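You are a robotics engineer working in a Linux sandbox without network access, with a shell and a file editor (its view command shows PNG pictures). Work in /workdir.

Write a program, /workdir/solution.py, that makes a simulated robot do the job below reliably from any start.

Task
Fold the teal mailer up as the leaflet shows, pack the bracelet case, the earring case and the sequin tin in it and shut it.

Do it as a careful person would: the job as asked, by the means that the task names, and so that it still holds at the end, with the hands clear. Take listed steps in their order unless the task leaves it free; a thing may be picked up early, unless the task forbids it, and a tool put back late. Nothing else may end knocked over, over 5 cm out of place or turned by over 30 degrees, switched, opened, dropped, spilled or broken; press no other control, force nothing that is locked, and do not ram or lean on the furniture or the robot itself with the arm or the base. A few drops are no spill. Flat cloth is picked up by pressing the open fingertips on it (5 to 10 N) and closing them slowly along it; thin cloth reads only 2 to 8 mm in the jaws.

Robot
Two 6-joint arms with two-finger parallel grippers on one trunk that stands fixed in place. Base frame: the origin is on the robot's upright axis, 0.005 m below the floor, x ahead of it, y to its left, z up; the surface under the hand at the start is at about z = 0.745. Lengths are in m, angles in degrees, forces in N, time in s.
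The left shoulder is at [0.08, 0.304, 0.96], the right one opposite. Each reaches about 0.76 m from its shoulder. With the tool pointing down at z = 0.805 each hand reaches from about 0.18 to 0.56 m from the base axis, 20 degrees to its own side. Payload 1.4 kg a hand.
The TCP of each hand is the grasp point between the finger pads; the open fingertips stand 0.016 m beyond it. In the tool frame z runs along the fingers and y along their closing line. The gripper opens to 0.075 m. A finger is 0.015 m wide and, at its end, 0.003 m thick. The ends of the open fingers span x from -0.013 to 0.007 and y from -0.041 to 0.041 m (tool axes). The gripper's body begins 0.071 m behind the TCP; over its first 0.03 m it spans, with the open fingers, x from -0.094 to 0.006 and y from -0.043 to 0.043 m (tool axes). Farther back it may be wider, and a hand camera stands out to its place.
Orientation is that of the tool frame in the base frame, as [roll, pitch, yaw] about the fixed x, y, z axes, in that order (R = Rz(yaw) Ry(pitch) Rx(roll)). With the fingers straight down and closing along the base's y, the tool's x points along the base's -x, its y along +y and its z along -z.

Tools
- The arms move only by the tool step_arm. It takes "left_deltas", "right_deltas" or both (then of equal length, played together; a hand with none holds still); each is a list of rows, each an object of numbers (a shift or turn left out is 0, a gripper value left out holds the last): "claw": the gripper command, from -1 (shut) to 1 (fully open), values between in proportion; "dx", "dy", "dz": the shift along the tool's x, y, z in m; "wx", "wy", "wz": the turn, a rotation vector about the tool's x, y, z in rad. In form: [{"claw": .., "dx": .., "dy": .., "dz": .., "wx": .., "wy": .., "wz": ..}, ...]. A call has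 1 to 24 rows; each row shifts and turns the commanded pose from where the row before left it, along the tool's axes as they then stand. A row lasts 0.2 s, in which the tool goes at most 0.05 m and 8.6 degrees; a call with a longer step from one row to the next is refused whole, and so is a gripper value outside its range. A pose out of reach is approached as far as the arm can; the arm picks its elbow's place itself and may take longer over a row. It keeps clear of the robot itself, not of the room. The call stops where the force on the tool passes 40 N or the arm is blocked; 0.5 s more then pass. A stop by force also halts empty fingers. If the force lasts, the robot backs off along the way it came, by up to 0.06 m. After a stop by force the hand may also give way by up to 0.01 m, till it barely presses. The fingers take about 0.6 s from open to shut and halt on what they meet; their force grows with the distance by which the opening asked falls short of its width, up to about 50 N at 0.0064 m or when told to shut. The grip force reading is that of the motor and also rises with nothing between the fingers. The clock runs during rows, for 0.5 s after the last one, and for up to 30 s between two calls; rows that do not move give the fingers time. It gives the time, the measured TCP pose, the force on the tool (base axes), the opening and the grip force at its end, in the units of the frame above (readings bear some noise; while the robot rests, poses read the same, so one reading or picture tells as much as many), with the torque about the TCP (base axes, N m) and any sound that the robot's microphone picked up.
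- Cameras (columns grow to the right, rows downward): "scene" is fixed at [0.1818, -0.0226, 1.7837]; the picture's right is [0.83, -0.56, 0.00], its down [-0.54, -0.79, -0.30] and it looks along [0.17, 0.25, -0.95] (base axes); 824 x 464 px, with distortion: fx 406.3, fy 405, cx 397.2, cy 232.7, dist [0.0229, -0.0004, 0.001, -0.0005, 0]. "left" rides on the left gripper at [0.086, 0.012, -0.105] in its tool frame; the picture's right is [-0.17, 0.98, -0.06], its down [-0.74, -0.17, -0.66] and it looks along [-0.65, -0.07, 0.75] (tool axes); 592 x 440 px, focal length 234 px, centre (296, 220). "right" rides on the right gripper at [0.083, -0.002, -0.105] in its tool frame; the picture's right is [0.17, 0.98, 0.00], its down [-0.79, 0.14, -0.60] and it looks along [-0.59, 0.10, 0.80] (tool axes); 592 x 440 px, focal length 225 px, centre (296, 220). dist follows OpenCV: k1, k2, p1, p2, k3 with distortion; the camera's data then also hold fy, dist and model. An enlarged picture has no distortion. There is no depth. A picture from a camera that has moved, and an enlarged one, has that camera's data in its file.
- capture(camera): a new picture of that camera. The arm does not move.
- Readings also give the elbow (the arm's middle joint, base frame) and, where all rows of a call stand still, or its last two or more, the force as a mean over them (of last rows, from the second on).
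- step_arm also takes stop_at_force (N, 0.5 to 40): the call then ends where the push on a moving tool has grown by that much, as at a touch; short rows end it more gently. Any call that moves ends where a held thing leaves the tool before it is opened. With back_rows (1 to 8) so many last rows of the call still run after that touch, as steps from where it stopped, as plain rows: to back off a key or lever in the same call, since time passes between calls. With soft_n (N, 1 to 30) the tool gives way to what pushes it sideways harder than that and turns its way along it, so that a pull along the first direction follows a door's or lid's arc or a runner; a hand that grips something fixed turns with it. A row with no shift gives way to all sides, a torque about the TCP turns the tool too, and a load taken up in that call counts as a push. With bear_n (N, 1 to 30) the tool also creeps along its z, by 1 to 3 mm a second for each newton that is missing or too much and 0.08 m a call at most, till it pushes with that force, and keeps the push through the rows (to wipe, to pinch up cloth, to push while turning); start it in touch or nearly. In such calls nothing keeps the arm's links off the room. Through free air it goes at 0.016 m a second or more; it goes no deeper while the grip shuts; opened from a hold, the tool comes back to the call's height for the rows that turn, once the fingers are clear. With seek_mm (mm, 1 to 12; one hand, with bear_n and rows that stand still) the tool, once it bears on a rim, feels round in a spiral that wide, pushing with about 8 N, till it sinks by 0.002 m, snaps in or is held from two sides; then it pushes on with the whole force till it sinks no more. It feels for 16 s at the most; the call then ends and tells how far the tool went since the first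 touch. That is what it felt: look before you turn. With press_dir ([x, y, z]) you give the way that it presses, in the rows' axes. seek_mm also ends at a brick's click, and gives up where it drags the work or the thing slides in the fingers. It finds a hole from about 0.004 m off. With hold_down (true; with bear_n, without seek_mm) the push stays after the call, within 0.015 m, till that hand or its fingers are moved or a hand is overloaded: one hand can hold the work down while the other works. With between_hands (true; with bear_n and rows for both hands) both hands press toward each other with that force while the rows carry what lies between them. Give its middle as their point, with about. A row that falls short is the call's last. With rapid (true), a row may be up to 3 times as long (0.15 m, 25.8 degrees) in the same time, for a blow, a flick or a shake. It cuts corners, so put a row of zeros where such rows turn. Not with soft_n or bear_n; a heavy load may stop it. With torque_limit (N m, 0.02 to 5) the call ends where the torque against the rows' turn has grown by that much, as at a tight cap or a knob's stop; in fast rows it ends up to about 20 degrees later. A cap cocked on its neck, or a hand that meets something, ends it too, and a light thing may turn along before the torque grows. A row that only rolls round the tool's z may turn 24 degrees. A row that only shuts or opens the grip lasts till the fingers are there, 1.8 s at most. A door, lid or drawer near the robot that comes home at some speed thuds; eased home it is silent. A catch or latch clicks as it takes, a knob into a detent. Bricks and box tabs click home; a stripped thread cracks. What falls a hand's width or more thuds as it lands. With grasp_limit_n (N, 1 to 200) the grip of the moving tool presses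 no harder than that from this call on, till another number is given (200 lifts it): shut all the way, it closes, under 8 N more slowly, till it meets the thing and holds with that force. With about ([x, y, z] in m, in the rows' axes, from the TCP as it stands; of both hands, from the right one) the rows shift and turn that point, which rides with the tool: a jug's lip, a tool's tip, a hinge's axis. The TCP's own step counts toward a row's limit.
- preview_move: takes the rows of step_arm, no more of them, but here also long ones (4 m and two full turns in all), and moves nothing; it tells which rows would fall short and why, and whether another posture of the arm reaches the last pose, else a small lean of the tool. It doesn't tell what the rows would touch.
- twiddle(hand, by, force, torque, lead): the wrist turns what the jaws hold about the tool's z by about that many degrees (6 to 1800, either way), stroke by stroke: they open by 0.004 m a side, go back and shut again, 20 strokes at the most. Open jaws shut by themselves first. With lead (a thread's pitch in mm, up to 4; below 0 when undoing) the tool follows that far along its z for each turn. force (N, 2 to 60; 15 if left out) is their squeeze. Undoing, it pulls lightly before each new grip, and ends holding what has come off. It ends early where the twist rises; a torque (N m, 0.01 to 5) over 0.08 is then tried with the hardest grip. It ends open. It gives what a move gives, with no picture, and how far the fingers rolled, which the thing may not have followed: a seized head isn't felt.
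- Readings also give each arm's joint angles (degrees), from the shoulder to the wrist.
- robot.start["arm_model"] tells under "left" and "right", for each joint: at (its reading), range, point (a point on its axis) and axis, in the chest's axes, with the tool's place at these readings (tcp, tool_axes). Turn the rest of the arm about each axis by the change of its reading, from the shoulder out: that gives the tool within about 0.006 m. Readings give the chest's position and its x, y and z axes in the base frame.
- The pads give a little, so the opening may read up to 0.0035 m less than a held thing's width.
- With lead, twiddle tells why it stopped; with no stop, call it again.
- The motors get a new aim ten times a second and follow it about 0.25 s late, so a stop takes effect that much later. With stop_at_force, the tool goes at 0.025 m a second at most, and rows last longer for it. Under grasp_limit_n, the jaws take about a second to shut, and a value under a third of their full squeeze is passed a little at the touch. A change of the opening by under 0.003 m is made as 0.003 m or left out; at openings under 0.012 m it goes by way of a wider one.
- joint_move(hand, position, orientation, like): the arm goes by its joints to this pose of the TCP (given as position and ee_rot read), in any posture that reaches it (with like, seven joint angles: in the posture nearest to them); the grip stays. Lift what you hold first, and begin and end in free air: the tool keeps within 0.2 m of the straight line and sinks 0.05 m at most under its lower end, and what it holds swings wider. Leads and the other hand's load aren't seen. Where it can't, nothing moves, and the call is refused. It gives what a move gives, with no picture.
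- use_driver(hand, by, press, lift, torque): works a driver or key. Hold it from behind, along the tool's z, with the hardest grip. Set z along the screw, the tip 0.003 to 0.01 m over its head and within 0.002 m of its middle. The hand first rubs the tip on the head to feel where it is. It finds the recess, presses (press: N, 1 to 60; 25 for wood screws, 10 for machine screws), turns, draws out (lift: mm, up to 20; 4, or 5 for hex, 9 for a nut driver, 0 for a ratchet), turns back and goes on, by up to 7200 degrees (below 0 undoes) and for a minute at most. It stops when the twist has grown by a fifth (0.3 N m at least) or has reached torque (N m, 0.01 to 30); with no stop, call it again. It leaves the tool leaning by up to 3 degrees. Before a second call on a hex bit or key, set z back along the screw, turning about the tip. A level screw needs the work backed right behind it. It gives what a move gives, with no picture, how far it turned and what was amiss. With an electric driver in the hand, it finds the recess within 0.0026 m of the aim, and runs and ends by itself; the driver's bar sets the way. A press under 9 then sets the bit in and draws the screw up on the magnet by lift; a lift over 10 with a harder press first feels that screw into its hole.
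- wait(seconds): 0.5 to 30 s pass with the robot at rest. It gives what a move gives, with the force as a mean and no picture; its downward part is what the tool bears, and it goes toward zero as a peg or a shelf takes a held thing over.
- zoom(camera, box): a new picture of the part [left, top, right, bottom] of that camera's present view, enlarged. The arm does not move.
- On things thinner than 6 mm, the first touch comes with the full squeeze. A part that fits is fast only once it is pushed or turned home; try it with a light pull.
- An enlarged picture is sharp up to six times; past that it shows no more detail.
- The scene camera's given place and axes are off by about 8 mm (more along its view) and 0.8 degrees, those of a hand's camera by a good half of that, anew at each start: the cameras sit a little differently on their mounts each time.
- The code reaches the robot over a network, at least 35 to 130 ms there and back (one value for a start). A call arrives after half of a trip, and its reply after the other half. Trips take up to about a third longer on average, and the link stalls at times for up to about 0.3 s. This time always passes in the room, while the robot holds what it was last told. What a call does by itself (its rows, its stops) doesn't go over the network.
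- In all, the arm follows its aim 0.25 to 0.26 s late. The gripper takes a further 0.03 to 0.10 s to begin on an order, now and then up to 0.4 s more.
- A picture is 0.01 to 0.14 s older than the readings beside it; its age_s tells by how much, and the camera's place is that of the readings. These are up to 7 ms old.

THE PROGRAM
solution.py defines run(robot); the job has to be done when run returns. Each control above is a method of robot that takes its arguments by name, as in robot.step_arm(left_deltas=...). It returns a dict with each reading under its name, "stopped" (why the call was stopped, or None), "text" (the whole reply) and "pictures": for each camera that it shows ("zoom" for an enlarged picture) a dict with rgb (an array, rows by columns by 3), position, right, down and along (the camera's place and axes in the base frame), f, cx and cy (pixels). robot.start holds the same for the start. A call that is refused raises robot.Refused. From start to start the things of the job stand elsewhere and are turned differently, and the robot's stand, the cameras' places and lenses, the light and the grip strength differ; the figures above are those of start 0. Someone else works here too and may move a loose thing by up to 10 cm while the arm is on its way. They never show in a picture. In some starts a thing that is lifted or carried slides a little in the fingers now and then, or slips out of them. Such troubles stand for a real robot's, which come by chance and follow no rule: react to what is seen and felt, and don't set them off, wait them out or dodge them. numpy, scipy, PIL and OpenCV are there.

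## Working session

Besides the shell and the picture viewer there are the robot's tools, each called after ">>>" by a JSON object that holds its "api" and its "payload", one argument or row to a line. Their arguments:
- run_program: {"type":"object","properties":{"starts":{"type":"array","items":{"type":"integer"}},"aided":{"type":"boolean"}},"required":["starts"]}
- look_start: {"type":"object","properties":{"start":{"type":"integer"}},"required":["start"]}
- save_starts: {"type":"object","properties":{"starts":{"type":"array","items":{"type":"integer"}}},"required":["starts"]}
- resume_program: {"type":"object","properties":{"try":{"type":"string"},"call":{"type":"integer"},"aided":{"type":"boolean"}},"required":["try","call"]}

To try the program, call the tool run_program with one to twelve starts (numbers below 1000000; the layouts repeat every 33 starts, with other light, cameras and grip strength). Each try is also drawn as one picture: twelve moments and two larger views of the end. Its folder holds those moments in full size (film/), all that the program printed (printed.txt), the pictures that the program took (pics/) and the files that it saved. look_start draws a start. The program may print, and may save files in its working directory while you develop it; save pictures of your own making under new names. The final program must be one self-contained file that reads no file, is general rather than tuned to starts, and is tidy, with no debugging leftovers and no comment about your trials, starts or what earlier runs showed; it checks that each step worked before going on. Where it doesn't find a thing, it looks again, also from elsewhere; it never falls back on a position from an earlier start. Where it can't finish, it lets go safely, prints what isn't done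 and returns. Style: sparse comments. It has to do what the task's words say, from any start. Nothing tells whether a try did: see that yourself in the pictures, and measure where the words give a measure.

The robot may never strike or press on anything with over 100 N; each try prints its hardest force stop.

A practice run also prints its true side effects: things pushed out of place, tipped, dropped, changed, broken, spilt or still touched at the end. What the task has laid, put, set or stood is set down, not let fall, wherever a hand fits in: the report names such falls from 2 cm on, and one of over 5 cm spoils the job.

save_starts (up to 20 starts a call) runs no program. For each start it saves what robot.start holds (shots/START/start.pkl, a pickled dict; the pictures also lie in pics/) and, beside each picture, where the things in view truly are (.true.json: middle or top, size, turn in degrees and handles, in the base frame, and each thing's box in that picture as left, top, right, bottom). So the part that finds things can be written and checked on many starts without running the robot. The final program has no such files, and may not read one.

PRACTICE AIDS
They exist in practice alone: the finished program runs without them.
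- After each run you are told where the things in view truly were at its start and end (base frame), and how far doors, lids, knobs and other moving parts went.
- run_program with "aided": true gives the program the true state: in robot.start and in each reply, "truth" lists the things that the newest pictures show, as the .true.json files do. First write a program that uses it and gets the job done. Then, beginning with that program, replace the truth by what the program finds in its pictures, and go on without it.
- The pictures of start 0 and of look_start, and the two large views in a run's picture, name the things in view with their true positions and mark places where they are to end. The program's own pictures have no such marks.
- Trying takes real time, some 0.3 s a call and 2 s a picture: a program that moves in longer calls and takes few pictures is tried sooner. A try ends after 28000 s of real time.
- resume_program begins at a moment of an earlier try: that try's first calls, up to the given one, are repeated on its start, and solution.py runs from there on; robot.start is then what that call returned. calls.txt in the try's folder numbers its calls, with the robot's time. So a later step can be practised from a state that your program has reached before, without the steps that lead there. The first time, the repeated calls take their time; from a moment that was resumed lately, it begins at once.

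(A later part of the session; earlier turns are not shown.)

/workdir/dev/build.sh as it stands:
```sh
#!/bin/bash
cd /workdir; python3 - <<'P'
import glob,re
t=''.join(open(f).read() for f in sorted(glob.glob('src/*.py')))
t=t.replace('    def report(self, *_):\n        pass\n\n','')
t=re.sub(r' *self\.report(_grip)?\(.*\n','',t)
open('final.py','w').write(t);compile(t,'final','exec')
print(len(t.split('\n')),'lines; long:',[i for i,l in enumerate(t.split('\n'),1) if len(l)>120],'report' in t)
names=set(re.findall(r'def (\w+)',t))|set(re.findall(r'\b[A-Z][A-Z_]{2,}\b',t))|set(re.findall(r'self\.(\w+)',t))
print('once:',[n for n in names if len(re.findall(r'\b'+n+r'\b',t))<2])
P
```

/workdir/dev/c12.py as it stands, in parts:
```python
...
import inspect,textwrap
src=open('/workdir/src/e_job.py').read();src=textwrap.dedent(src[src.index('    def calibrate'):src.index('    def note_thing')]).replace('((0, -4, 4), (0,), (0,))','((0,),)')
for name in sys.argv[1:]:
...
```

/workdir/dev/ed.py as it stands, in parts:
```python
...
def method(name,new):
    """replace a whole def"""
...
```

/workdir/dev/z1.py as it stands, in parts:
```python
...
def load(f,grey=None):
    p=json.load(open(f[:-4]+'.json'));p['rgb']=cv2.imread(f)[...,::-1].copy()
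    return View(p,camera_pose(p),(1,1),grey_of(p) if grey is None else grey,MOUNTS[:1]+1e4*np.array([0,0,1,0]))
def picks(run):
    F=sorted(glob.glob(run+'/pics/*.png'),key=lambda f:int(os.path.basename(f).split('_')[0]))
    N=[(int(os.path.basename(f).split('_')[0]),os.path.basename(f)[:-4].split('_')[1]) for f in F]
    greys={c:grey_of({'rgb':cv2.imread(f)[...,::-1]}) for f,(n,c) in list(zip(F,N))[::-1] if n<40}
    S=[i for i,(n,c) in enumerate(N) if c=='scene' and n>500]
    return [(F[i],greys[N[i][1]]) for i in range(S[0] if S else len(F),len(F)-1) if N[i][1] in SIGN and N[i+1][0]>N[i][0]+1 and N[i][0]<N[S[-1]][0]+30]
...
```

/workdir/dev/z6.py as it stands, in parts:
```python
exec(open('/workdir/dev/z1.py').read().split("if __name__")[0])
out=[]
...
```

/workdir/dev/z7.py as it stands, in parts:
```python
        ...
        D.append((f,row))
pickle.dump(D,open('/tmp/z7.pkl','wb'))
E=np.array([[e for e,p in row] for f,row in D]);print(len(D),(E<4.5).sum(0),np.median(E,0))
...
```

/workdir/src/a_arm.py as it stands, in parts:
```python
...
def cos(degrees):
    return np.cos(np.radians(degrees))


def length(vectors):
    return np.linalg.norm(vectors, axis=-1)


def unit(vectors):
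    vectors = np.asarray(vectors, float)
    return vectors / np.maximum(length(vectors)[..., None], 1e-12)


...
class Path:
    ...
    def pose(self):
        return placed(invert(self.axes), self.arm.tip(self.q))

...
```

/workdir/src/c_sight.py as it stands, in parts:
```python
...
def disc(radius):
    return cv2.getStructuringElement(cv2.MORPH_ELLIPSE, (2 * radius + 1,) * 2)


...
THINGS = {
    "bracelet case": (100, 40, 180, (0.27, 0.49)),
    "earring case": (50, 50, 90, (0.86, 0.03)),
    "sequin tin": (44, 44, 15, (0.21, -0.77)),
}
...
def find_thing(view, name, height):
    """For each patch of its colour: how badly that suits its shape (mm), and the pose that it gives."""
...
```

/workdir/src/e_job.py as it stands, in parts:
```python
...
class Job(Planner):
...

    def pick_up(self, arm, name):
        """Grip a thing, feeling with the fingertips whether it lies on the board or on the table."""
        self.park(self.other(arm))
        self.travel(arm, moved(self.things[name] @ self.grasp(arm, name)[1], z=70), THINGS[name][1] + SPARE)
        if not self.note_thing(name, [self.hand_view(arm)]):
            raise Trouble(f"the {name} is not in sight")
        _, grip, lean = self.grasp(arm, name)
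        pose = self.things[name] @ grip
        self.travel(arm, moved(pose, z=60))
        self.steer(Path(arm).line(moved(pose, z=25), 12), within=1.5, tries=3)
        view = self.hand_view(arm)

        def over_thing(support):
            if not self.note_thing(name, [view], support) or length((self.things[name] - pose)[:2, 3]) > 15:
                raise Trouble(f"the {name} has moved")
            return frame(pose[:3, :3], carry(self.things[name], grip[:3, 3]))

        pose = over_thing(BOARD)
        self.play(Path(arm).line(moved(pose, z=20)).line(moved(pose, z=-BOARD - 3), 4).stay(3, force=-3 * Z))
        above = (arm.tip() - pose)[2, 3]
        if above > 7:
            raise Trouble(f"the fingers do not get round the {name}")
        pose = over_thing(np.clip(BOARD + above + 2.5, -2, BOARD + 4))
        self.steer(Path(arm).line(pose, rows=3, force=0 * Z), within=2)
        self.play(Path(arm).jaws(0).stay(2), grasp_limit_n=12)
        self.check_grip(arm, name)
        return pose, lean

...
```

```bash
cd /workdir && cat src/c_sight.py
```

```text
# ------------------------------------------------------------------- sight

def tint(rgb):
    """Red and blue against green, as logarithms."""
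    light = np.log(rgb.astype(np.float32) + 8)
    return light[..., ::2] - light[..., 1:2]


def grey_of(picture):
    colours = tint(picture["rgb"])
    return np.median(colours[(picture["rgb"].max(-1) > 70) & (np.abs(colours[..., 0]) < 0.4)], axis=0)


def pick(image, pixels, outside=0):
    """The image's values at these pixels."""
    grid = np.float32(pixels).reshape(-1, *pixels.shape[-2:])
    values = cv2.remap(image, grid, None, cv2.INTER_LINEAR, borderValue=outside)
    return values.reshape(pixels.shape[:-1] + image.shape[2:])


def project(lens, points):
    """Pixels of points that are given in a camera's axes."""
    x, y = np.moveaxis(np.clip(points[..., :2] / np.maximum(points[..., 2:], 1), -3, 3), -1, 0)
    k1, k2, p1, p2, k3 = np.zeros(5) if lens.get("dist") is None else lens["dist"]
    square = x * x + y * y
    bulge = 1 + square * (k1 + square * (k2 + square * k3)) + 2 * (p1 * y + p2 * x)
    return np.stack([(x * bulge + p2 * square) * lens["f"] + lens["cx"] - 0.5,
                     (y * bulge + p1 * square) * lens.get("fy", lens["f"]) + lens["cy"] - 0.5], -1)


class View:
    """A picture, the pose of its camera, and how far that pose may be off (mm, degrees)."""

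    def __init__(self, picture, pose, doubt, grey, balls):
        self.picture, self.pose, self.doubt = picture, pose, np.repeat(doubt, 3)
        self.rgb = cv2.GaussianBlur(picture["rgb"].astype(np.float32), (0, 0), 0.7)
        self.tint = tint(self.rgb) - np.float32(grey)
        self.teal = np.clip((-self.tint[..., 0] - 0.15) / 0.2, 0, 1)
        self.green = np.maximum(self.rgb[..., 1] - self.rgb[..., 0] * np.float32(np.exp(-grey[0])), 0)
        y, x = np.indices(self.teal.shape)[:, 2::4, 2::4] + 0.5
        self.rays = unit(np.stack([x - picture["cx"], y - picture["cy"], 0 * x + picture["f"]], -1))
        self.hidden = self.covered(balls)

    def pixels(self, points):
        return project(self.picture, carry(invert(self.pose), points))

    def covered(self, balls):
        """Where these balls stand in the way."""
        middles, radii = carry(invert(self.pose), balls[:, :3]), balls[:, 3]
        tangent = (middles ** 2).sum(1) - radii ** 2
        apart_from_lens = tangent > 30 ** 2
        met = (self.rays @ middles[apart_from_lens].T > np.sqrt(tangent[apart_from_lens])).any(-1)
        return cv2.resize(cv2.dilate(np.float32(met), np.ones((3, 3))), self.teal.shape[::-1])

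    def mismatch(self, panels):
        """How much of the picture is teal beside these panels, or not teal on them, as a share of its teal."""
        seen = self.hidden[2::4, 2::4] < 0.5
        teal = self.teal[2::4, 2::4][seen]
        return np.abs(teal - np.isfinite(cast(panels, np.zeros(3), self.rays[seen]))).sum() / (teal.sum() + 800)

    def edges(self, box, angles, change, span):
        """The edge points in sight.

        For each: how it shifts with each unknown, how well each shift suits, its panel, its share of the
        picture's edge there, and whether it is bound to show.
        """
        into = invert(self.pose @ nudge(change))
        panels = into @ box @ fold(angles)
        own = panels[EDGE_PANEL]
        points, outward, normal = each(own, EDGE) + own[:, :3, 3], each(own, EDGE_OUT), own[:, :3, 2]
        facing = -(unit(points) * normal).sum(1)
        face = normal * np.sign(facing)[:, None]
        cut = EDGE_NEIGHBOUR < 0
        bared = cut & ((unit(points) * outward).sum(1) < -0.3)
        points = points + HALF_CARD * face
        pixels = project(self.picture, points)
        rates = np.stack([project(self.picture, points + axis) - pixels for axis in np.eye(3)], 1)
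        across = unit((np.cross(normal, outward)[..., None] * rates).sum(1)[:, ::-1] * [1, -1])
        across *= np.sign(((outward[..., None] * rates).sum(1) * across).sum(1))[:, None]
        slope = (rates * across[:, None]).sum(-1)

        def depth(shift):
            return cast(panels, np.zeros(3), unit(points + shift * unit(slope)))

        lone = np.isinf(depth(3.5)) & np.isinf(depth(7))
        bent = (normal * panels[EDGE_NEIGHBOUR, :3, 2]).sum(1) < cos(35)
        keep = ((cut | bent) & (bared | (np.abs(facing) > 0.08)) & (points[:, 2] > 30) & (depth(-2.5) < np.inf)
                & (depth(0) > length(points) - 6) & (pick(self.hidden, pixels, 1) < 0.5))
        keep[0] |= not keep.any()

        axes = np.vstack([panels[0, :3, 2], each(panels[1:], np.cross([PANELS[n][2] for n in HINGES], Z))])
        pivots = each(panels, np.array([place * way for _, place, way, _ in PANELS.values()])) + panels[:, :3, 3]
        turning = np.radians((np.cross(axes, points[:, None] - pivots) * slope[:, None]).sum(-1))
        turning[:, 1:] *= HANGS_ON[EDGE_PANEL]
        shifts = np.c_[slope @ panels[0, :3, :2], turning, -slope, np.radians(np.cross(slope, points))]
        pixels, ends = pixels[keep], (lone | bared)[keep]
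        shares = 1 / np.exp(-cdist(pixels, pixels, "sqeuclidean") / 32).sum(1)
        profiles = self.profiles(pixels, across[keep], span, ends[:, None], lone[keep, None])
        return shifts[keep], profiles, EDGE_PANEL[keep], shares, ends

    def profiles(self, pixels, across, span, ends, lone):
        """How much like the card's edge the picture looks, each half pixel along these lines."""
        line = pixels[:, None] + np.arange(-span - 4, span + 4.1, 0.5)[:, None] * across[:, None]
        green, teal, hidden = pick(self.green, line), pick(self.teal, line), pick(self.hidden, line, 1)

        def at(values, shift):
            return values[:, 8 + shift:values.shape[1] - 8 + shift]

        drop = (at(green, -2) - at(green, 2)) / (np.maximum(at(green, -5), at(green, 5)) + 8)
        match = np.where(ends, np.maximum(drop, 0), np.abs(drop)) * at(teal, -5) * (1 - 0.8 * lone * at(teal, 8))
        return np.where(at(hidden, 0) > 0.5, 0.1, np.tanh(match))


def search(shifts, profiles, state, doubt):
    """The change of the unknowns that puts the most edge points on edges."""
    middle, rows = profiles.shape[1] // 2, np.arange(len(profiles))[:, None]
    width = middle // 8 | 1
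    merit = np.pad(cv2.blur(cv2.dilate(np.float32(profiles), np.ones((1, width))), (width, 1)), ((0, 0), (1, 1)))
    singles = np.eye(len(state))[:, None] * np.linspace(-3, 3, 61)[:, None]
    places = np.array(list(product(np.linspace(-2.5, 2.5, 15), repeat=3))) @ np.eye(len(state))[:3]
    step = np.zeros(len(state))
    for moves in [places, *singles[3:3 + len(HINGES)], places / 5]:
        trials = step + moves * doubt
        cells = np.clip(2 * shifts @ trials.T + middle + 1.5, 0, 2 * middle + 2).astype(int)
        step = trials[np.argmax(merit[rows, cells].sum(0) - (((state + trials) / doubt) ** 2).sum(1))]
    return step


def polish(shifts, profiles, state, doubt):
    """The change of the unknowns that brings edge points onto the nearest edges, and the doubt that is left."""
    middle, rows = profiles.shape[1] // 2, np.arange(len(profiles))
    peak = np.argmax((profiles * (1 - 0.4 * np.abs(np.linspace(-1, 1, 2 * middle + 1))))[:, 1:-1], 1) + 1
    before, best, after = (profiles[rows, peak + k] for k in (-1, 0, 1))
    miss = (peak - middle + np.clip((after - before) / np.maximum(4 * best - 2 * before - 2 * after, 1e-3), -1, 1)) / 2
    step = np.zeros(len(state))
    for _ in range(4):
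        weight = (best > 0.15) * best / (1 + (middle / 6) ** 2) / (1 + ((miss - shifts @ step) * 8 / middle) ** 2)
        spread = np.linalg.inv(shifts.T * weight @ shifts + np.diag(doubt ** -2.0))
        step = spread @ (shifts.T * weight @ miss - state / doubt ** 2)
    return step, np.sqrt(np.diag(spread)), best


class Fit:
    """The mailer's model laid on the edges in some views. The doubt is that of its x, y, yaw and hinges."""

    def __init__(self, views, box, angles, doubt):
        count = len(doubt)
        doubt = np.concatenate([doubt] + [view.doubt for view in views])
        state = np.zeros(len(doubt))
        for span in (60, 40, 24, 12, 7, 4, 3):
            state[3:count] = np.maximum(state[3:count], LOWEST - [*angles.values()])
            self.box = box @ level(*state[:3])
            self.angles = {name: angles[name] + change for name, change in zip(HINGES, state[3:])}
            changes = state[count:].reshape(-1, 6)
            self.cameras = [view.pose @ nudge(change) for view, change in zip(views, changes)]
            found = [view.edges(self.box, self.angles, change, span) for view, change in zip(views, changes)]
            shifts = np.vstack([np.c_[own[:, :count], np.kron(which, own[:, count:])]
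                                for which, (own, *_) in zip(np.eye(len(views)), found)])
            _, profiles, panels, shares, ends = map(np.concatenate, zip(*found))
            if span > 20:
                state += search(shifts, profiles, state, doubt)
            else:
                step, left, match = polish(shifts, profiles, state, doubt)
                state += step
        shown = np.clip((match - 0.1) / 0.2, 0, 1)
        merit = shares * (shown - np.where(ends, 0.65, 0.42))
        self.doubt, self.share = left[:count], np.average(shown, weights=shares * ends + 1e-9)
        self.suspicion = -(merit * ends) @ HANGS_ON[panels]
        mismatch = sum(view.mismatch(invert(camera) @ self.box @ fold(self.angles))
                       for view, camera in zip(views, self.cameras))
        self.score = merit.sum() - 300 * mismatch
        self.matched = int(shown.sum())


# -------------------------------------------------------------------- room

CELL = 4
GRID = np.stack(np.meshgrid(np.arange(0, 940, CELL), np.arange(-760, 900, CELL), 0.0, indexing="ij"), -1)[:, :, 0]
MOUNTS = np.array([[60, y, z, 62] for y in (-300, 300) for z in (870, 930, 990)])


def disc(radius):
    return cv2.getStructuringElement(cv2.MORPH_ELLIPSE, (2 * radius + 1,) * 2)


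def from_above(view, height):
    """The pixels of a level grid, and which of its cells the robot leaves in sight."""
    cells, lens = GRID + height * Z, view.pose[:3, 3]
    pixels = view.pixels(cells)
    seen = pick(view.hidden, pixels, 1) < 0.05
    for top in (800, 850):
        x, y, _ = np.moveaxis(cells + (lens - cells) * (top - height) / (lens[2] - height), -1, 0)
        seen &= (x > 165) | (np.abs(y) > 445)
    return pixels, seen


def shading(view, height):
    """The colours of a level grid, how sharply they change, and which cells are in sight."""
    pixels, seen = from_above(view, height)
    light = np.log(cv2.GaussianBlur(pick(view.rgb, pixels), (0, 0), 0.7) + 8)
    return light, cv2.morphologyEx(light, cv2.MORPH_GRADIENT, disc(1)).max(-1), cv2.erode(np.uint8(seen), disc(3)) > 0


def find_mailer(view, box, angles, yaws):
    """The pose at which the mailer's shape covers the most teal, or None."""
    height, lens = box[2, 3], view.pose[:3, 3] - box[:3, 3]
    pixels, seen = from_above(view, height)
    teal = (pick(view.teal, pixels) > 0.5) & (pick(view.tint, pixels)[..., 1] < 0.3)
    votes = np.float32(seen * (2.0 * teal - 1))
    outlines = [carry(pose, outline) for pose, outline in zip(fold(angles), OUTLINES)]
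    best, pose = 0.2, None
    for yaw in yaws:
        card = np.zeros((171, 171), np.float32)
        for outline in outlines:
            rays = outline @ turn(Z, yaw).T - lens
            cv2.fillPoly(card, [np.int32((lens - rays * lens[2] / rays[:, 2:])[:, 1::-1] / CELL + 85.5)], 1)
        score = cv2.filter2D(votes, -1, 2 * card - cv2.dilate(card, disc(4)), borderType=cv2.BORDER_CONSTANT)
        if score.max() / card.sum() > best:
            best, pose = score.max() / card.sum(), level(*GRID.reshape(-1, 3)[score.argmax(), :2], yaw, height)
    return pose


class Room:
    """The table's front edge and what stands on the table. A hand's view adds what lies far out to the left."""

    def __init__(self, views, hand_view, box, board, things):
        self.height = box[2, 3]
        colours, contrast = np.full(GRID.shape, np.nan, np.float32), np.full(GRID.shape[:2], np.inf)
        for view in views:
            light, steps, seen = shading(view, self.height)
            colours[seen], contrast[seen] = np.fmax(colours, light)[seen], np.minimum(contrast, steps)[seen]
        _, steps, seen = shading(hand_view, self.height)
        contrast = np.where(seen & np.isinf(contrast) & (GRID[..., 1] > 560), steps, contrast)
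        card = cv2.dilate(np.uint8(panel_at(carry(invert(box), GRID)) >= 0), disc(3)) > 0
        colours[card] = np.nan
        self.edge = self.front_edge(colours, box)
        rough = np.uint8((contrast > 0.13) & np.isfinite(contrast) & ~card & (self.depth(GRID) > 16))
        _, labels, stats, _ = cv2.connectedComponentsWithStats(rough)
        self.clutter = (rough > 0) & (stats[labels, cv2.CC_STAT_AREA] > 25)
        cells = GRID[::2, ::2][self.clutter[::2, ::2]]
        cells = cells[np.any(np.abs(carry(invert(board), cells))[:, :2] > BOARD_HALF[:2] + 45, 1)]
        cells = np.vstack([cells + 4 * Z] + [cells[::2] + z * Z for z in range(25, 200, 25)]) + self.height * Z
        self.fixed = np.vstack([cells, carry(board, BOARD_SKIN)])
        self.set_out(board, things)

    def set_out(self, board, things):
        rims = [carry(pose, rim(name)) for name, pose in things.items()]
        self.obstacles = cKDTree(np.vstack([self.fixed, carry(board, BOARD_SKIN), *rims]))

    @staticmethod
    def front_edge(colours, box):
        """The line x = a + b y across which the colour changes the most steadily."""
        a, b = np.meshgrid(np.arange(100, 420, 3.0), np.arange(-0.4, 0.4, 0.01))
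        y = np.arange(-450, 750, 8.0)
        cells = (np.stack(np.broadcast_arrays(y, a[..., None] + b[..., None] * y), -1) - GRID[0, 0, 1::-1]) / CELL
        step = np.abs(pick(colours, cells + [0, 1.5], np.nan) - pick(colours, cells - [0, 1.5], np.nan)).max(-1)
        beyond = np.abs(pick(colours, cells + [0, 9], np.nan) - pick(colours, cells + [0, 2], np.nan)).max(-1)
        score = np.nansum(np.minimum(step, 0.2) - np.minimum(beyond, 0.2) - 0.04, -1)
        score[a + b * box[1, 3] > box[0, 3] - 50] = 0
        best = score.argmax()
        return (a.flat[best], b.flat[best]) if score.max() > 1 else (150.0, 0.0)

    def depth(self, points):
        """How far points lie behind the table's front edge."""
        return points[..., 0] - self.edge[0] - self.edge[1] * points[..., 1]


# ------------------------------------------------------------------ things

THICK, BOARD = 17, 9
BOARD_HALF = np.array([145, 50, 0])
BOARD_SKIN = np.mgrid[-1:1:31j, -1:1:11j, :1].reshape(3, -1).T * BOARD_HALF
# Length, width, the turn after which it looks the same, and tint.
THINGS = {
    "bracelet case": (100, 40, 180, (0.27, 0.49)),
    "earring case": (50, 50, 90, (0.86, 0.03)),
    "sequin tin": (44, 44, 15, (0.21, -0.77)),
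}
COMPASS = turn(Z, np.arange(0, 360, 15)) @ X


def corners(name):
    """The corners of a thing's coloured part, from the middle of its underside."""
    long, wide, period, _ = THINGS[name]
    if period < 90:
        return np.vstack([(wide / 2 - 2.5) * COMPASS + THICK * Z, (wide / 2 - 0.5) * COMPASS + 10 * Z])
    return np.array(list(product((-long / 2, long / 2), (-wide / 2, wide / 2), (4, THICK))))


def rim(name):
    """Points round a thing's top."""
    long, wide, period, _ = THINGS[name]
    ring = COMPASS if period < 90 else COMPASS / np.abs(COMPASS).max(1)[:, None]
    return ring * [long / 2, wide / 2, 0] + THICK * Z


def find_board(view, points, height):
    """The pose at which the board's outline lies on sharp edges and takes in the most of these points."""
    def outline(margin, middle):
        ends = (BOARD_HALF + margin) * [[1, 1, 0], [1, -1, 0], [-1, -1, 0], [-1, 1, 0]] @ turn(Z, yaw).T
        return [np.int32((ends + middle)[:, 1::-1] / CELL + 0.5)]

    _, steps, seen = shading(view, height)
    votes, best, pose = np.float32(np.where(seen, np.minimum(steps, 0.4), 0.15)), -np.inf, None
    for yaw in range(0, 180, 2):
        inner, outer = (cv2.polylines(np.zeros((85, 85)), outline(margin, 42 * CELL), True, 1) for margin in (-2, 16))
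        score = cv2.filter2D(votes, -1, inner / inner.sum() - 0.5 * outer / outer.sum())
        for point in points:
            score += cv2.fillPoly(0 * votes, outline(-12, point - GRID[0, 0]), 0.1)
        if score.max() > best:
            best, pose = score.max(), level(*GRID.reshape(-1, 3)[score.argmax(), :2], yaw, height)
    return pose


def patches(view, name, distance):
    """Outlines of the patches that have a thing's colour.

    Thin lines elsewhere share the tin's colour. From high above, the tin may glare instead.
    """
    def closed(mask):
        return cv2.morphologyEx(np.uint8(mask), cv2.MORPH_CLOSE, brush)

    *_, period, colour = THINGS[name]
    along, brush = view.tint @ np.float32(unit(colour)), disc(1 + int(4 * view.picture["f"] / distance))
    along *= along > cos(28) * length(view.tint)
    masks = [closed(along > share * length(colour)) for share in (0.3, 0.45, 0.68)]
    if period < 90:
        masks = [cv2.morphologyEx(mask, cv2.MORPH_OPEN, brush) for mask in masks]
        masks += [closed(view.rgb[..., 0] > light) for light in (205, 228, 248) if distance > 500]
    for mask in masks:
        yield from sorted(cv2.findContours(mask, cv2.RETR_EXTERNAL, cv2.CHAIN_APPROX_NONE)[0], key=len)[-20:]


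def find_thing(view, name, height):
    """For each patch of its colour: how badly that suits its shape (mm), and the pose that it gives."""
    lens, ways = view.picture, COMPASS[:, :2].T
    for patch in patches(view, name, view.pose[2, 3] - height):
        rays = np.c_[patch[:, 0] - [lens["cx"], lens["cy"]], np.full(len(patch), lens["f"])] @ view.pose[:3, :3].T
        scales = (height + THICK - view.pose[2, 3]) / np.minimum(rays[:, 2:], -1e-3)
        middle, size, yaw = cv2.minAreaRect(np.float32(view.pose[:2, 3] + scales * rays[:, :2]))
        if min(size) < 28 or max(size) > 1.6 * THINGS[name][0] or scales.mean() > 4:
            continue
        guess, extent = level(*middle, yaw + 90 * np.argmax(size), height), (patch[:, 0] @ ways).max(0) + 0.4

        def misfit(change):
            return scales.mean() * ((view.pixels(carry(guess @ level(*change), corners(name))) @ ways).max(0) - extent)

        result = least_squares(misfit, np.zeros(3), x_scale=5, max_nfev=12)
        yield result.fun.std() + abs(result.fun.mean()) / 4, guess @ level(*result.x)
```

```bash
cd /workdir && grep -n "def " src/e_job.py && python3 - <<'P'
import re
t=open('src/e_job.py').read()
i=t.index('    def pick_up'); j=t.index('\n    def ',i+10)
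print(t[i:j])
P
cat dev/z1.py; cat dev/ed.py
```

```text
29:    def __init__(self, robot):
35:    def survey(self):
66:    def find_blank(self, view):
72:    def map_room(self, views):
78:    def note_board(self, views):
86:    def sight(self, shots, tilts=(0,)):
88:        def fit_from(tilt):
101:    def calibrate(self, shots):
106:        def misfit(state, sightings):
119:    def note_thing(self, name, views, support=BOARD):
121:        def doubt(error, pose):
131:    def room_to_board(self, shift=0.0):
136:    def board_shift(self):
139:    def free_blank(self):
150:    def push_board_back(self):
151:        def keys(camera, lean):
155:        def plan(camera, lean, hold, _):
170:    def lift_flap(self, side, flap, places, roll, home=None):
178:        def pose(camera, along, height, lean, gap=width + 6):
182:        def plan(arm, camera, along, roll):
201:    def catch_edge(self, arm, pose, width, outward):
203:        def stray():
221:    def on_wall(self, wall, u, angle, lean, tilt, reach):
228:    def crease(self, arm, wall, pose, goal=156):
245:    def raise_back(self):
247:        def under_tuck(angle, radius=212):
250:        def pose(angle):
253:        def behind(angle):
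257:        def plan(arm):
290:    def raise_front(self):
291:        def on_wall(lean, tilt, angle):
294:        def plan(arm, pose, hold, _):
312:    def fold_ear(self, side, end):
317:        def entry(pose, skew):
321:        def plan(hold, _, pose, skew):
338:    def on_back_ear(self, angle):
345:    def off_back_ear(self):
348:    def push_back_ear(self, arm):
357:    def on_front_ear(self, lean, angle, wall=84, above=0, skew=0):
362:    def turn_front_ear(self, arm, pose, skew):
378:    def on_inner(self, outer, inner, slope, reach, outside=0):
383:    def astride(self, outer, bend, lean):
391:    def fold_side(self, side):
409:    def prepare_side(self, arm, holder):
411:        def plan(way, tilt):
435:    def brace_back(self, arm, holder):
437:        def on_far_ear(tilt, wall):
441:        def plan(tilt, hold):
454:    def bend(self):
457:    def on_ear(self, wall):
460:    def square_back(self, arm, pose):
467:    def on_top(self, outer, top, reach=0):
470:    def raise_side(self, arm):
490:    def crease_top(self, arm):
503:    def on_side(self, lean, height):
506:    def lock_keys(self):
509:    def lock_side(self, arm, holder):
510:        def entry():
545:    def rock_side(self, arm, leans):
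551:    def seat_side(self, side):
553:        def pose(camera, tilt, height):
556:        def plan(arm, *stance):
570:    def locked(self, side):
573:    def seek(self, name):
591:    def place_in_mailer(self, name):
594:    def lies_inside(self, name):
597:    def grasp(self, arm, name):
614:    def slot(self, name, lean):
622:    def pack(self, name):
624:        def plan(arm):
628:        def cost(arm):
649:    def move_back(self, arm, name):
659:    def bring(self, arm, name):
677:    def pick_up(self, arm, name):
689:        def over_thing(support):
705:    def check_grip(self, arm, name):
709:    def set_down(self, arm, name, landing, end):
714:    def lay(self, arm, name, landing, end):
720:    def on_wing(self, angle):
726:    def astride_wing(self, angle, outside=0):
735:    def fold_wing(self, side):
740:        def plan(way):
757:    def turn_wing(self, arm):
765:    def beside_wing(self, angle):
768:    def pinch_wing(self, arm):
789:    def fold_tuck(self):
791:        def throat(angle, above=0, ahead=0):
798:        def plan(arm):
817:    def astride_tuck(self, lid, tuck=TUCKED, outside=0, behind=0):
827:    def on_lid(self, lid, lean, gap):
831:    def shut(self):
835:        def entry():
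840:        def plan(arm):
860:    def tuck_in(self, arm):
861:        def go(lid, tuck=TUCKED, behind=0, tries=1):
880:    def steps(self):
882:        def folding(name, hinge, angle, work, *arguments):
908:    def let_go(self):
920:    def recover(self, hinges):
934:    def attempt(self, name, work, done, hinges):
946:def run(robot):
    def pick_up(self, arm, name):
        """Grip a thing, feeling with the fingertips whether it lies on the board or on the table."""
        self.park(self.other(arm))
        self.travel(arm, moved(self.things[name] @ self.grasp(arm, name)[1], z=70), THINGS[name][1] + SPARE)
        if not self.note_thing(name, [self.hand_view(arm)]):
            raise Trouble(f"the {name} is not in sight")
        _, grip, lean = self.grasp(arm, name)
        pose = self.things[name] @ grip
        self.travel(arm, moved(pose, z=60))
        self.steer(Path(arm).line(moved(pose, z=25), 12), within=1.5, tries=3)
        view = self.hand_view(arm)

        def over_thing(support):
            if not self.note_thing(name, [view], support) or length((self.things[name] - pose)[:2, 3]) > 15:
                raise Trouble(f"the {name} has moved")
            return frame(pose[:3, :3], carry(self.things[name], grip[:3, 3]))

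        pose = over_thing(BOARD)
        self.play(Path(arm).line(moved(pose, z=20)).line(moved(pose, z=-BOARD - 3), 4).stay(3, force=-3 * Z))
        above = (arm.tip() - pose)[2, 3]
        if above > 7:
            raise Trouble(f"the fingers do not get round the {name}")
        pose = over_thing(np.clip(BOARD + above + 2.5, -2, BOARD + 4))
        self.steer(Path(arm).line(pose, rows=3, force=0 * Z), within=2)
        self.play(Path(arm).jaws(0).stay(2), grasp_limit_n=12)
        self.check_grip(arm, name)
        return pose, lean

exec(open('/workdir/dev/lib.py').read())
import os,re
def load(f,grey=None):
    p=json.load(open(f[:-4]+'.json'));p['rgb']=cv2.imread(f)[...,::-1].copy()
    return View(p,camera_pose(p),(1,1),grey_of(p) if grey is None else grey,MOUNTS[:1]+1e4*np.array([0,0,1,0]))
def picks(run):
    F=sorted(glob.glob(run+'/pics/*.png'),key=lambda f:int(os.path.basename(f).split('_')[0]))
    N=[(int(os.path.basename(f).split('_')[0]),os.path.basename(f)[:-4].split('_')[1]) for f in F]
    greys={c:grey_of({'rgb':cv2.imread(f)[...,::-1]}) for f,(n,c) in list(zip(F,N))[::-1] if n<40}
    S=[i for i,(n,c) in enumerate(N) if c=='scene' and n>500]
    return [(F[i],greys[N[i][1]]) for i in range(S[0] if S else len(F),len(F)-1) if N[i][1] in SIGN and N[i+1][0]>N[i][0]+1 and N[i][0]<N[S[-1]][0]+30]
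if __name__=='__main__':
    P=picks('/workdir/runs/152_start405');print([os.path.basename(f) for f,g in P],P[0][1],sorted(os.listdir('/workdir/runs/152_start405/pics'))[:8])
    out=[]
    for f,g in P:
        if os.path.basename(f)[:3] not in('684','694','704','759'):continue
        v=load(f,g);col=THINGS['sequin tin'][3];along=v.tint@np.float32(unit(col));row=[v.picture['rgb']]
        for k in (.3,.45,.65,.9):
            m=(along>k*length(col))&(along>cos(28)*length(v.tint));row.append(np.dstack([m*255]*3))
        out.append(np.hstack([r[80:260,190:400] for r in row]))
    cv2.imwrite('/workdir/dev/a.png',np.vstack(out)[...,::-1].astype(np.uint8))
import glob
def sub(a,b,count=1):
    hits=[f for f in sorted(glob.glob('/workdir/src/*.py'))+['/workdir/dev/w.py'] if a in open(f).read()]
    assert len(hits)==1,(hits,a[:80])
    t=open(hits[0]).read();assert count==0 or t.count(a)==count,(t.count(a),a[:80]);open(hits[0],'w').write(t.replace(a,b))
def method(name,new):
    """replace a whole def"""
    import re
    for f in sorted(glob.glob('/workdir/src/*.py')):
        t=open(f).read();m=re.search(r'^( *)def '+name+r'\(',t,re.M)
        if m:
            e=re.compile(r'\n+(?= {0,%d}[^ \n])|\n*\Z'%len(m[1])).search(t,m.end());open(f,'w').write(t[:m.start()]+new.strip('\n')+t[e.start():]);return
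    raise KeyError(name)
```

```bash
cd /workdir && sed -n 115,131p src/e_job.py && sed -n 573,720p src/e_job.py
```

```text
        for tilts in ((0, -4, 4), (0,), (0,)):
            errors = partial(misfit, sightings=self.sight(shots, tilts))
            errors(least_squares(errors, 0 * doubt, x_scale=doubt, loss="soft_l1").x)

    def note_thing(self, name, views, support=BOARD):
        """Take the best patch on the table for the thing, favouring one near where it was last seen."""
        def doubt(error, pose):
            return error + length(pose[:2, 3] - self.things.get(name, pose)[:2, 3]) / 100

        height = self.box[2, 3] - HALF_CARD + support
        found = [(error, pose) for view in views for error, pose in find_thing(view, name, height)
                 if error < 4.5 and (not self.room or self.room.depth(pose[:3, 3]) > -15)]
        if found:
            self.things[name] = min(found, key=lambda patch: doubt(*patch))[1]
        return bool(found)

    def room_to_board(self, shift=0.0):
    def seek(self, name):
        """Look for a thing from above, and then with the hands' cameras from several places."""
        self.stand_clear()
        whole = self.scene_view()
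        self.note_board([whole])
        near = self.things.get(name, self.board)[:3, 3]
        if self.note_thing(name, [self.scene_view(near + 170 * COMPASS)]) or self.note_thing(name, [whole]):
            return
        for x, y in sorted(product((330, 470), range(-300, 401, 175)), key=lambda place: length(place - near[:2])):
            arm = self.left if y > 0 else self.right
            point = np.array([x, y, self.box[2, 3] + 200])
            self.park(self.other(arm))
            with suppress(Trouble):
                self.travel(arm, frame(turn(Z, arm.bearing(point)) @ attitude(180, -15), point))
                if self.note_thing(name, [self.hand_view(arm)]):
                    return
        raise Trouble(f"the {name} is not in sight")

    def place_in_mailer(self, name):
        return carry(invert(self.axes), self.things[name][:3, 3])[:2]

    def lies_inside(self, name):
        return np.all(np.abs(self.place_in_mailer(name)) < [90, 60])

    def grasp(self, arm, name):
        """The best way to grip a thing where it lies: its cost, the pose in the thing's axes, and the lean."""
        _, width, period, _ = THINGS[name]
        span = SLOTS[name][-1]
        yaws, leans = (values.ravel() for values in np.meshgrid(range(0, 360, period), range(-40, 41, 4)))
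        grips = frame(turn(Z, yaws) @ turn(Y, leans) @ attitude(0), np.outer(2.5 + 7 * np.abs(sin(leans)), Z))
        poses = self.things[name] @ grips
        near = [carry(pose, rim(other)) for other, pose in self.things.items() if other != name]
        tall = self.room.fixed[self.room.fixed[:, 2] > self.box[2, 3] + 15]
        obstacles = cKDTree(np.vstack([*near, tall, carry(self.box, skin(self.angles))]))
        room = clearance(obstacles, arm.balls(arm.inverse(poses), width + SPARE), RADII).min(-1)
        cost = (lack(arm.ease(poses), 3) + lack(arm.ease(moved(poses, z=70)), 3) / 20 + lack(room, 8) / 2
                + (leans - np.clip(leans, *span)) ** 2 / 20 + np.abs(leans - 15) / 50)
        # Each new attempt favours another side.
        best = np.argmin(cost + bool(self.tried) * cos(heading(poses[:, :2, 0].T) - 140 * len(self.tried)))
        return cost[best], grips[best], leans[best]

    def slot(self, name, lean):
        """The hand's pose when a thing, gripped at that lean, touches the mailer's floor."""
        long, width, *_ = THINGS[name]
        u, v, camera, tilt, span = SLOTS[name]
        slant = abs(lean - np.clip(lean, *span))
        height = 4.5 + width / 2 * sin(tilt) + min(long / 2 * sin(slant), 8)
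        return frame(turn(X, tilt) @ turn(Z, camera) @ attitude(0, np.clip(lean, *span)), (u, v, height))

    def pack(self, name):
        """Put a thing in its place. The hand that packs the first thing packs them all."""
        def plan(arm):
            slot = self.slot(name, self.grasp(arm, name)[2])
            return {arm: [slot, moved(slot, z=60)]}

        def cost(arm):
            return sum(self.grasp(arm, thing)[0] for thing in self.things) if not self.packed else 0

        self.seek(name)
        if not self.lies_inside(name):
            arms = [self.packer] if self.packer and self.packed else self.arms.values()
            least = min(map(cost, arms))
            self.packer, = self.station(plan, [(cost(arm) - least, arm.name, arm) for arm in arms])
            self.bring(self.packer, name)
            self.look(self.packer)
            self.stand_clear(self.packer)
        area = np.vstack([pose[:3, 3] + 170 * COMPASS for pose in (self.box, self.things[name])])
        if self.note_thing(name, [self.scene_view(area)], 2 * HALF_CARD):
            if not self.lies_inside(name):
                raise Trouble(f"the {name} is not in the mailer")
            if self.place_in_mailer(name)[1] - THINGS[name][1] / 2 < TUCK_LINE and len(self.tried) < 4:
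                self.move_back(self.packer, name)
        self.packed.add(name)
        del self.things[name]
        self.room.set_out(self.board, self.things)

    def move_back(self, arm, name):
        """Take a thing out of the way of the tuck flap."""
        slot = self.slot(name, 15)
        here = moved(slot, *self.place_in_mailer(name) - slot[:2, 3])
        self.approach((arm, moved(here, z=85), THINGS[name][1] + 10))
        self.steer(self.path(arm).line(moved(here, z=25), 10), within=1.5)
        self.play(self.path(arm).line(here, 4).jaws(0).stay(2), grasp_limit_n=12)
        self.check_grip(arm, name)
        self.lay(arm, name, *placed(self.axes, np.array([here, slot])))

    def bring(self, arm, name):
        pose, lean = self.pick_up(arm, name)
        off_grip = frame(origin=carry(invert(pose), arm.tip()[:3, 3]) * [1, 0, 1])
        slot, pose = self.slot(name, lean) @ off_grip, pose @ off_grip
        try:
            self.play(Path(arm).line(moved(pose, z=70), 12))
            self.travel(arm, placed(self.axes, moved(slot, y=-6, z=85)), bulk=25)
            self.confirm(arm)
            self.check_grip(arm, name)
            self.set_down(arm, name, placed(self.axes, moved(slot, y=-6)), placed(self.axes, slot))
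        except Trouble:
            if arm.gap == 0:
                self.check_grip(arm, name)
                self.play(Path(arm).shift(z=max(0, pose[2, 3] + 85 - arm.tip()[2, 3])))
                self.travel(arm, moved(pose, z=70), bulk=25)
                self.set_down(arm, name, pose, pose)
            raise

    def pick_up(self, arm, name):
        """Grip a thing, feeling with the fingertips whether it lies on the board or on the table."""
        self.park(self.other(arm))
        self.travel(arm, moved(self.things[name] @ self.grasp(arm, name)[1], z=70), THINGS[name][1] + SPARE)
        if not self.note_thing(name, [self.hand_view(arm)]):
            raise Trouble(f"the {name} is not in sight")
        _, grip, lean = self.grasp(arm, name)
        pose = self.things[name] @ grip
        self.travel(arm, moved(pose, z=60))
        self.steer(Path(arm).line(moved(pose, z=25), 12), within=1.5, tries=3)
        view = self.hand_view(arm)

        def over_thing(support):
            if not self.note_thing(name, [view], support) or length((self.things[name] - pose)[:2, 3]) > 15:
                raise Trouble(f"the {name} has moved")
            return frame(pose[:3, :3], carry(self.things[name], grip[:3, 3]))

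        pose = over_thing(BOARD)
        self.play(Path(arm).line(moved(pose, z=20)).line(moved(pose, z=-BOARD - 3), 4).stay(3, force=-3 * Z))
        above = (arm.tip() - pose)[2, 3]
        if above > 7:
            raise Trouble(f"the fingers do not get round the {name}")
        pose = over_thing(np.clip(BOARD + above + 2.5, -2, BOARD + 4))
        self.steer(Path(arm).line(pose, rows=3, force=0 * Z), within=2)
        self.play(Path(arm).jaws(0).stay(2), grasp_limit_n=12)
        self.check_grip(arm, name)
        return pose, lean

    def check_grip(self, arm, name):
        if abs(self.opening(arm) - THINGS[name][1]) > 6:
            raise Trouble(f"the {name} is not in the jaws")

    def set_down(self, arm, name, landing, end):
        self.steer(Path(arm).line(moved(landing, z=70)), within=1.5)
        self.steer(Path(arm).line(moved(landing, z=20), 10), within=1.5)
        self.lay(arm, name, landing, end)

    def lay(self, arm, name, landing, end):
        """Come in just above the ground, so as to push aside what is in the way rather than land on it."""
        self.play(Path(arm).line(moved(landing, z=6), 4).line(moved(end, z=5), 3).line(end, 3).stay(2))
        self.play(Path(arm).jaws(THINGS[name][1] + 8))
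        self.play(Path(arm).back(14, step=5).shift(z=75, step=12), grasp_limit_n=200)

    def on_wing(self, angle):
```

```bash
cd /workdir && python3 - <<'P'
exec(open('dev/ed.py').read())
method('patches','''
def patches(view, name, distance):
    """Outlines of the patches that have a thing's colour.

    Thin lines elsewhere share the tin's colour. From high above, the tin may glare instead; from close by, it is pale.
    """
    def closed(mask):
        return cv2.morphologyEx(np.uint8(mask), cv2.MORPH_CLOSE, brush)

    def coloured(share, spread=28):
        return closed((along > share * length(colour)) & (along > cos(spread) * length(view.tint)))

    *_, period, colour = THINGS[name]
    along, brush = view.tint @ np.float32(unit(colour)), disc(1 + int(4 * view.picture["f"] / max(distance, 120)))
    masks = [coloured(share) for share in (0.3, 0.45, 0.68)]
    if period < 90:
        masks += [coloured(0.2, 45)] if distance < 500 else []
        masks = [cv2.morphologyEx(mask, cv2.MORPH_OPEN, brush) for mask in masks]
        masks += [closed(view.rgb[..., 0] > light) for light in (205, 228, 248) if distance > 500]
    for mask in masks:
        yield from sorted(cv2.findContours(mask, cv2.RETR_EXTERNAL, cv2.CHAIN_APPROX_NONE)[0], key=len)[-20:]
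''')
P
bash dev/build.sh; head -20 dev/lib.py
cat > dev/z8.py <<'P'
exec(open('/workdir/dev/z1.py').read().split("if __name__")[0])
D=pickle.load(open('/tmp/z7.pkl','rb'));G={}
n=0
for f,row in D:
    r=f.split('/pics')[0]
    if r not in G:G[r]=dict(picks(r))
    v=load(f,G[r][f]);aim=v.pose[:3,3]+v.pose[:3,2]*min((758-v.pose[2,3])/v.pose[2,2],200)
    A=[(e,p) for e,p in find_thing(v,'sequin tin',750) if e<4.5]
    F=[(e,p) for e,p in A if length(p[:2,3]-aim[:2])<130]
    new=min(F,key=lambda x:x[0]) if F else (99,None);old=row[0];n+=bool(F)
    far=[(round(e,1),int(length(p[:2,3]-(new[1][:2,3] if F else aim[:2])))) for e,p in A if not F or length(p[:2,3]-new[1][:2,3])>10]
    d=length(new[1][:2,3]-old[1][:2,3]) if F and old[0]<4.5 else -1
    if d>1 or d<0 or any(e+k/100<new[0]+1 for e,k in far):print(f[14:].replace('/pics',''),round(old[0],1),round(new[0],1),round(d,1),far)
print(n,len(D))
P
time python3 dev/z8.py
```

```text
2271 lines; long: [] False
once: ['MORPH_CLOSE', 'CHAIN_APPROX_NONE', 'RETR_EXTERNAL', 'TCP', 'run', 'CC_STAT_AREA', 'MORPH_ELLIPSE', 'INTER_LINEAR', 'BORDER_CONSTANT', 'MORPH_OPEN', 'MORPH_GRADIENT']
import sys,glob,pickle,json,time
sys.path.insert(0,'/workdir/dev')
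for _f in sorted(glob.glob('/workdir/src/*.py')):exec(compile(open(_f).read(),_f,'exec'))
np.set_printoptions(suppress=True,precision=1,linewidth=220)
142_start343/652_right.png 99 1.5 -1 []
142_start343/667_right.png 99 2.0 -1 []
143_start354/597_right.png 99 1.9 -1 []
143_start354/600_right.png 99 99 -1 [(np.float64(2.4), 132)]
143_start354/608_right.png 99 99 -1 []
143_start357/659_right.png 99 99 -1 []
143_start357/683_right.png 99 3.1 -1 []
152_start403/675_right.png 1.2 1.1 1.4 []
152_start405/616_right.png 99 99 -1 []
152_start405/621_right.png 99 99 -1 []
152_start405/714_right.png 4.7 99 -1 []
156_start409/697_right.png 99 99 -1 []
156_start409/712_right.png 99 0.7 -1 []
156_start409/727_right.png 2.5 0.6 5.0 []
156_start414/685_right.png 1.1 0.8 1.0 []
156_start416/691_left.png 2.5 1.5 2.0 []
156_start417/733_right.png 1.1 0.7 1.4 []
177 184
real	0m38.393s
user	0m37.572s
sys	0m1.118s
```

```bash
cd /workdir && cp final.py solution.py && cp final.py old/final_157.py && cp -r src old/src_157 && diff old/final_156.py solution.py
```

```text
872c872
<     Thin lines elsewhere share the tin's colour. From high above, the tin may glare instead.
---
>     Thin lines elsewhere share the tin's colour. From high above, the tin may glare instead; from close by, it is pale.
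876a877,879
>     def coloured(share, spread=28):
>         return closed((along > share * length(colour)) & (along > cos(spread) * length(view.tint)))
> 
878,880c881,882
<     along, brush = view.tint @ np.float32(unit(colour)), disc(1 + int(4 * view.picture["f"] / distance))
<     along *= along > cos(28) * length(view.tint)
<     masks = [closed(along > share * length(colour)) for share in (0.3, 0.45, 0.68)]
---
>     along, brush = view.tint @ np.float32(unit(colour)), disc(1 + int(4 * view.picture["f"] / max(distance, 120)))
>     masks = [coloured(share) for share in (0.3, 0.45, 0.68)]
881a884
>         masks += [coloured(0.2, 45)] if distance < 500 else []
```

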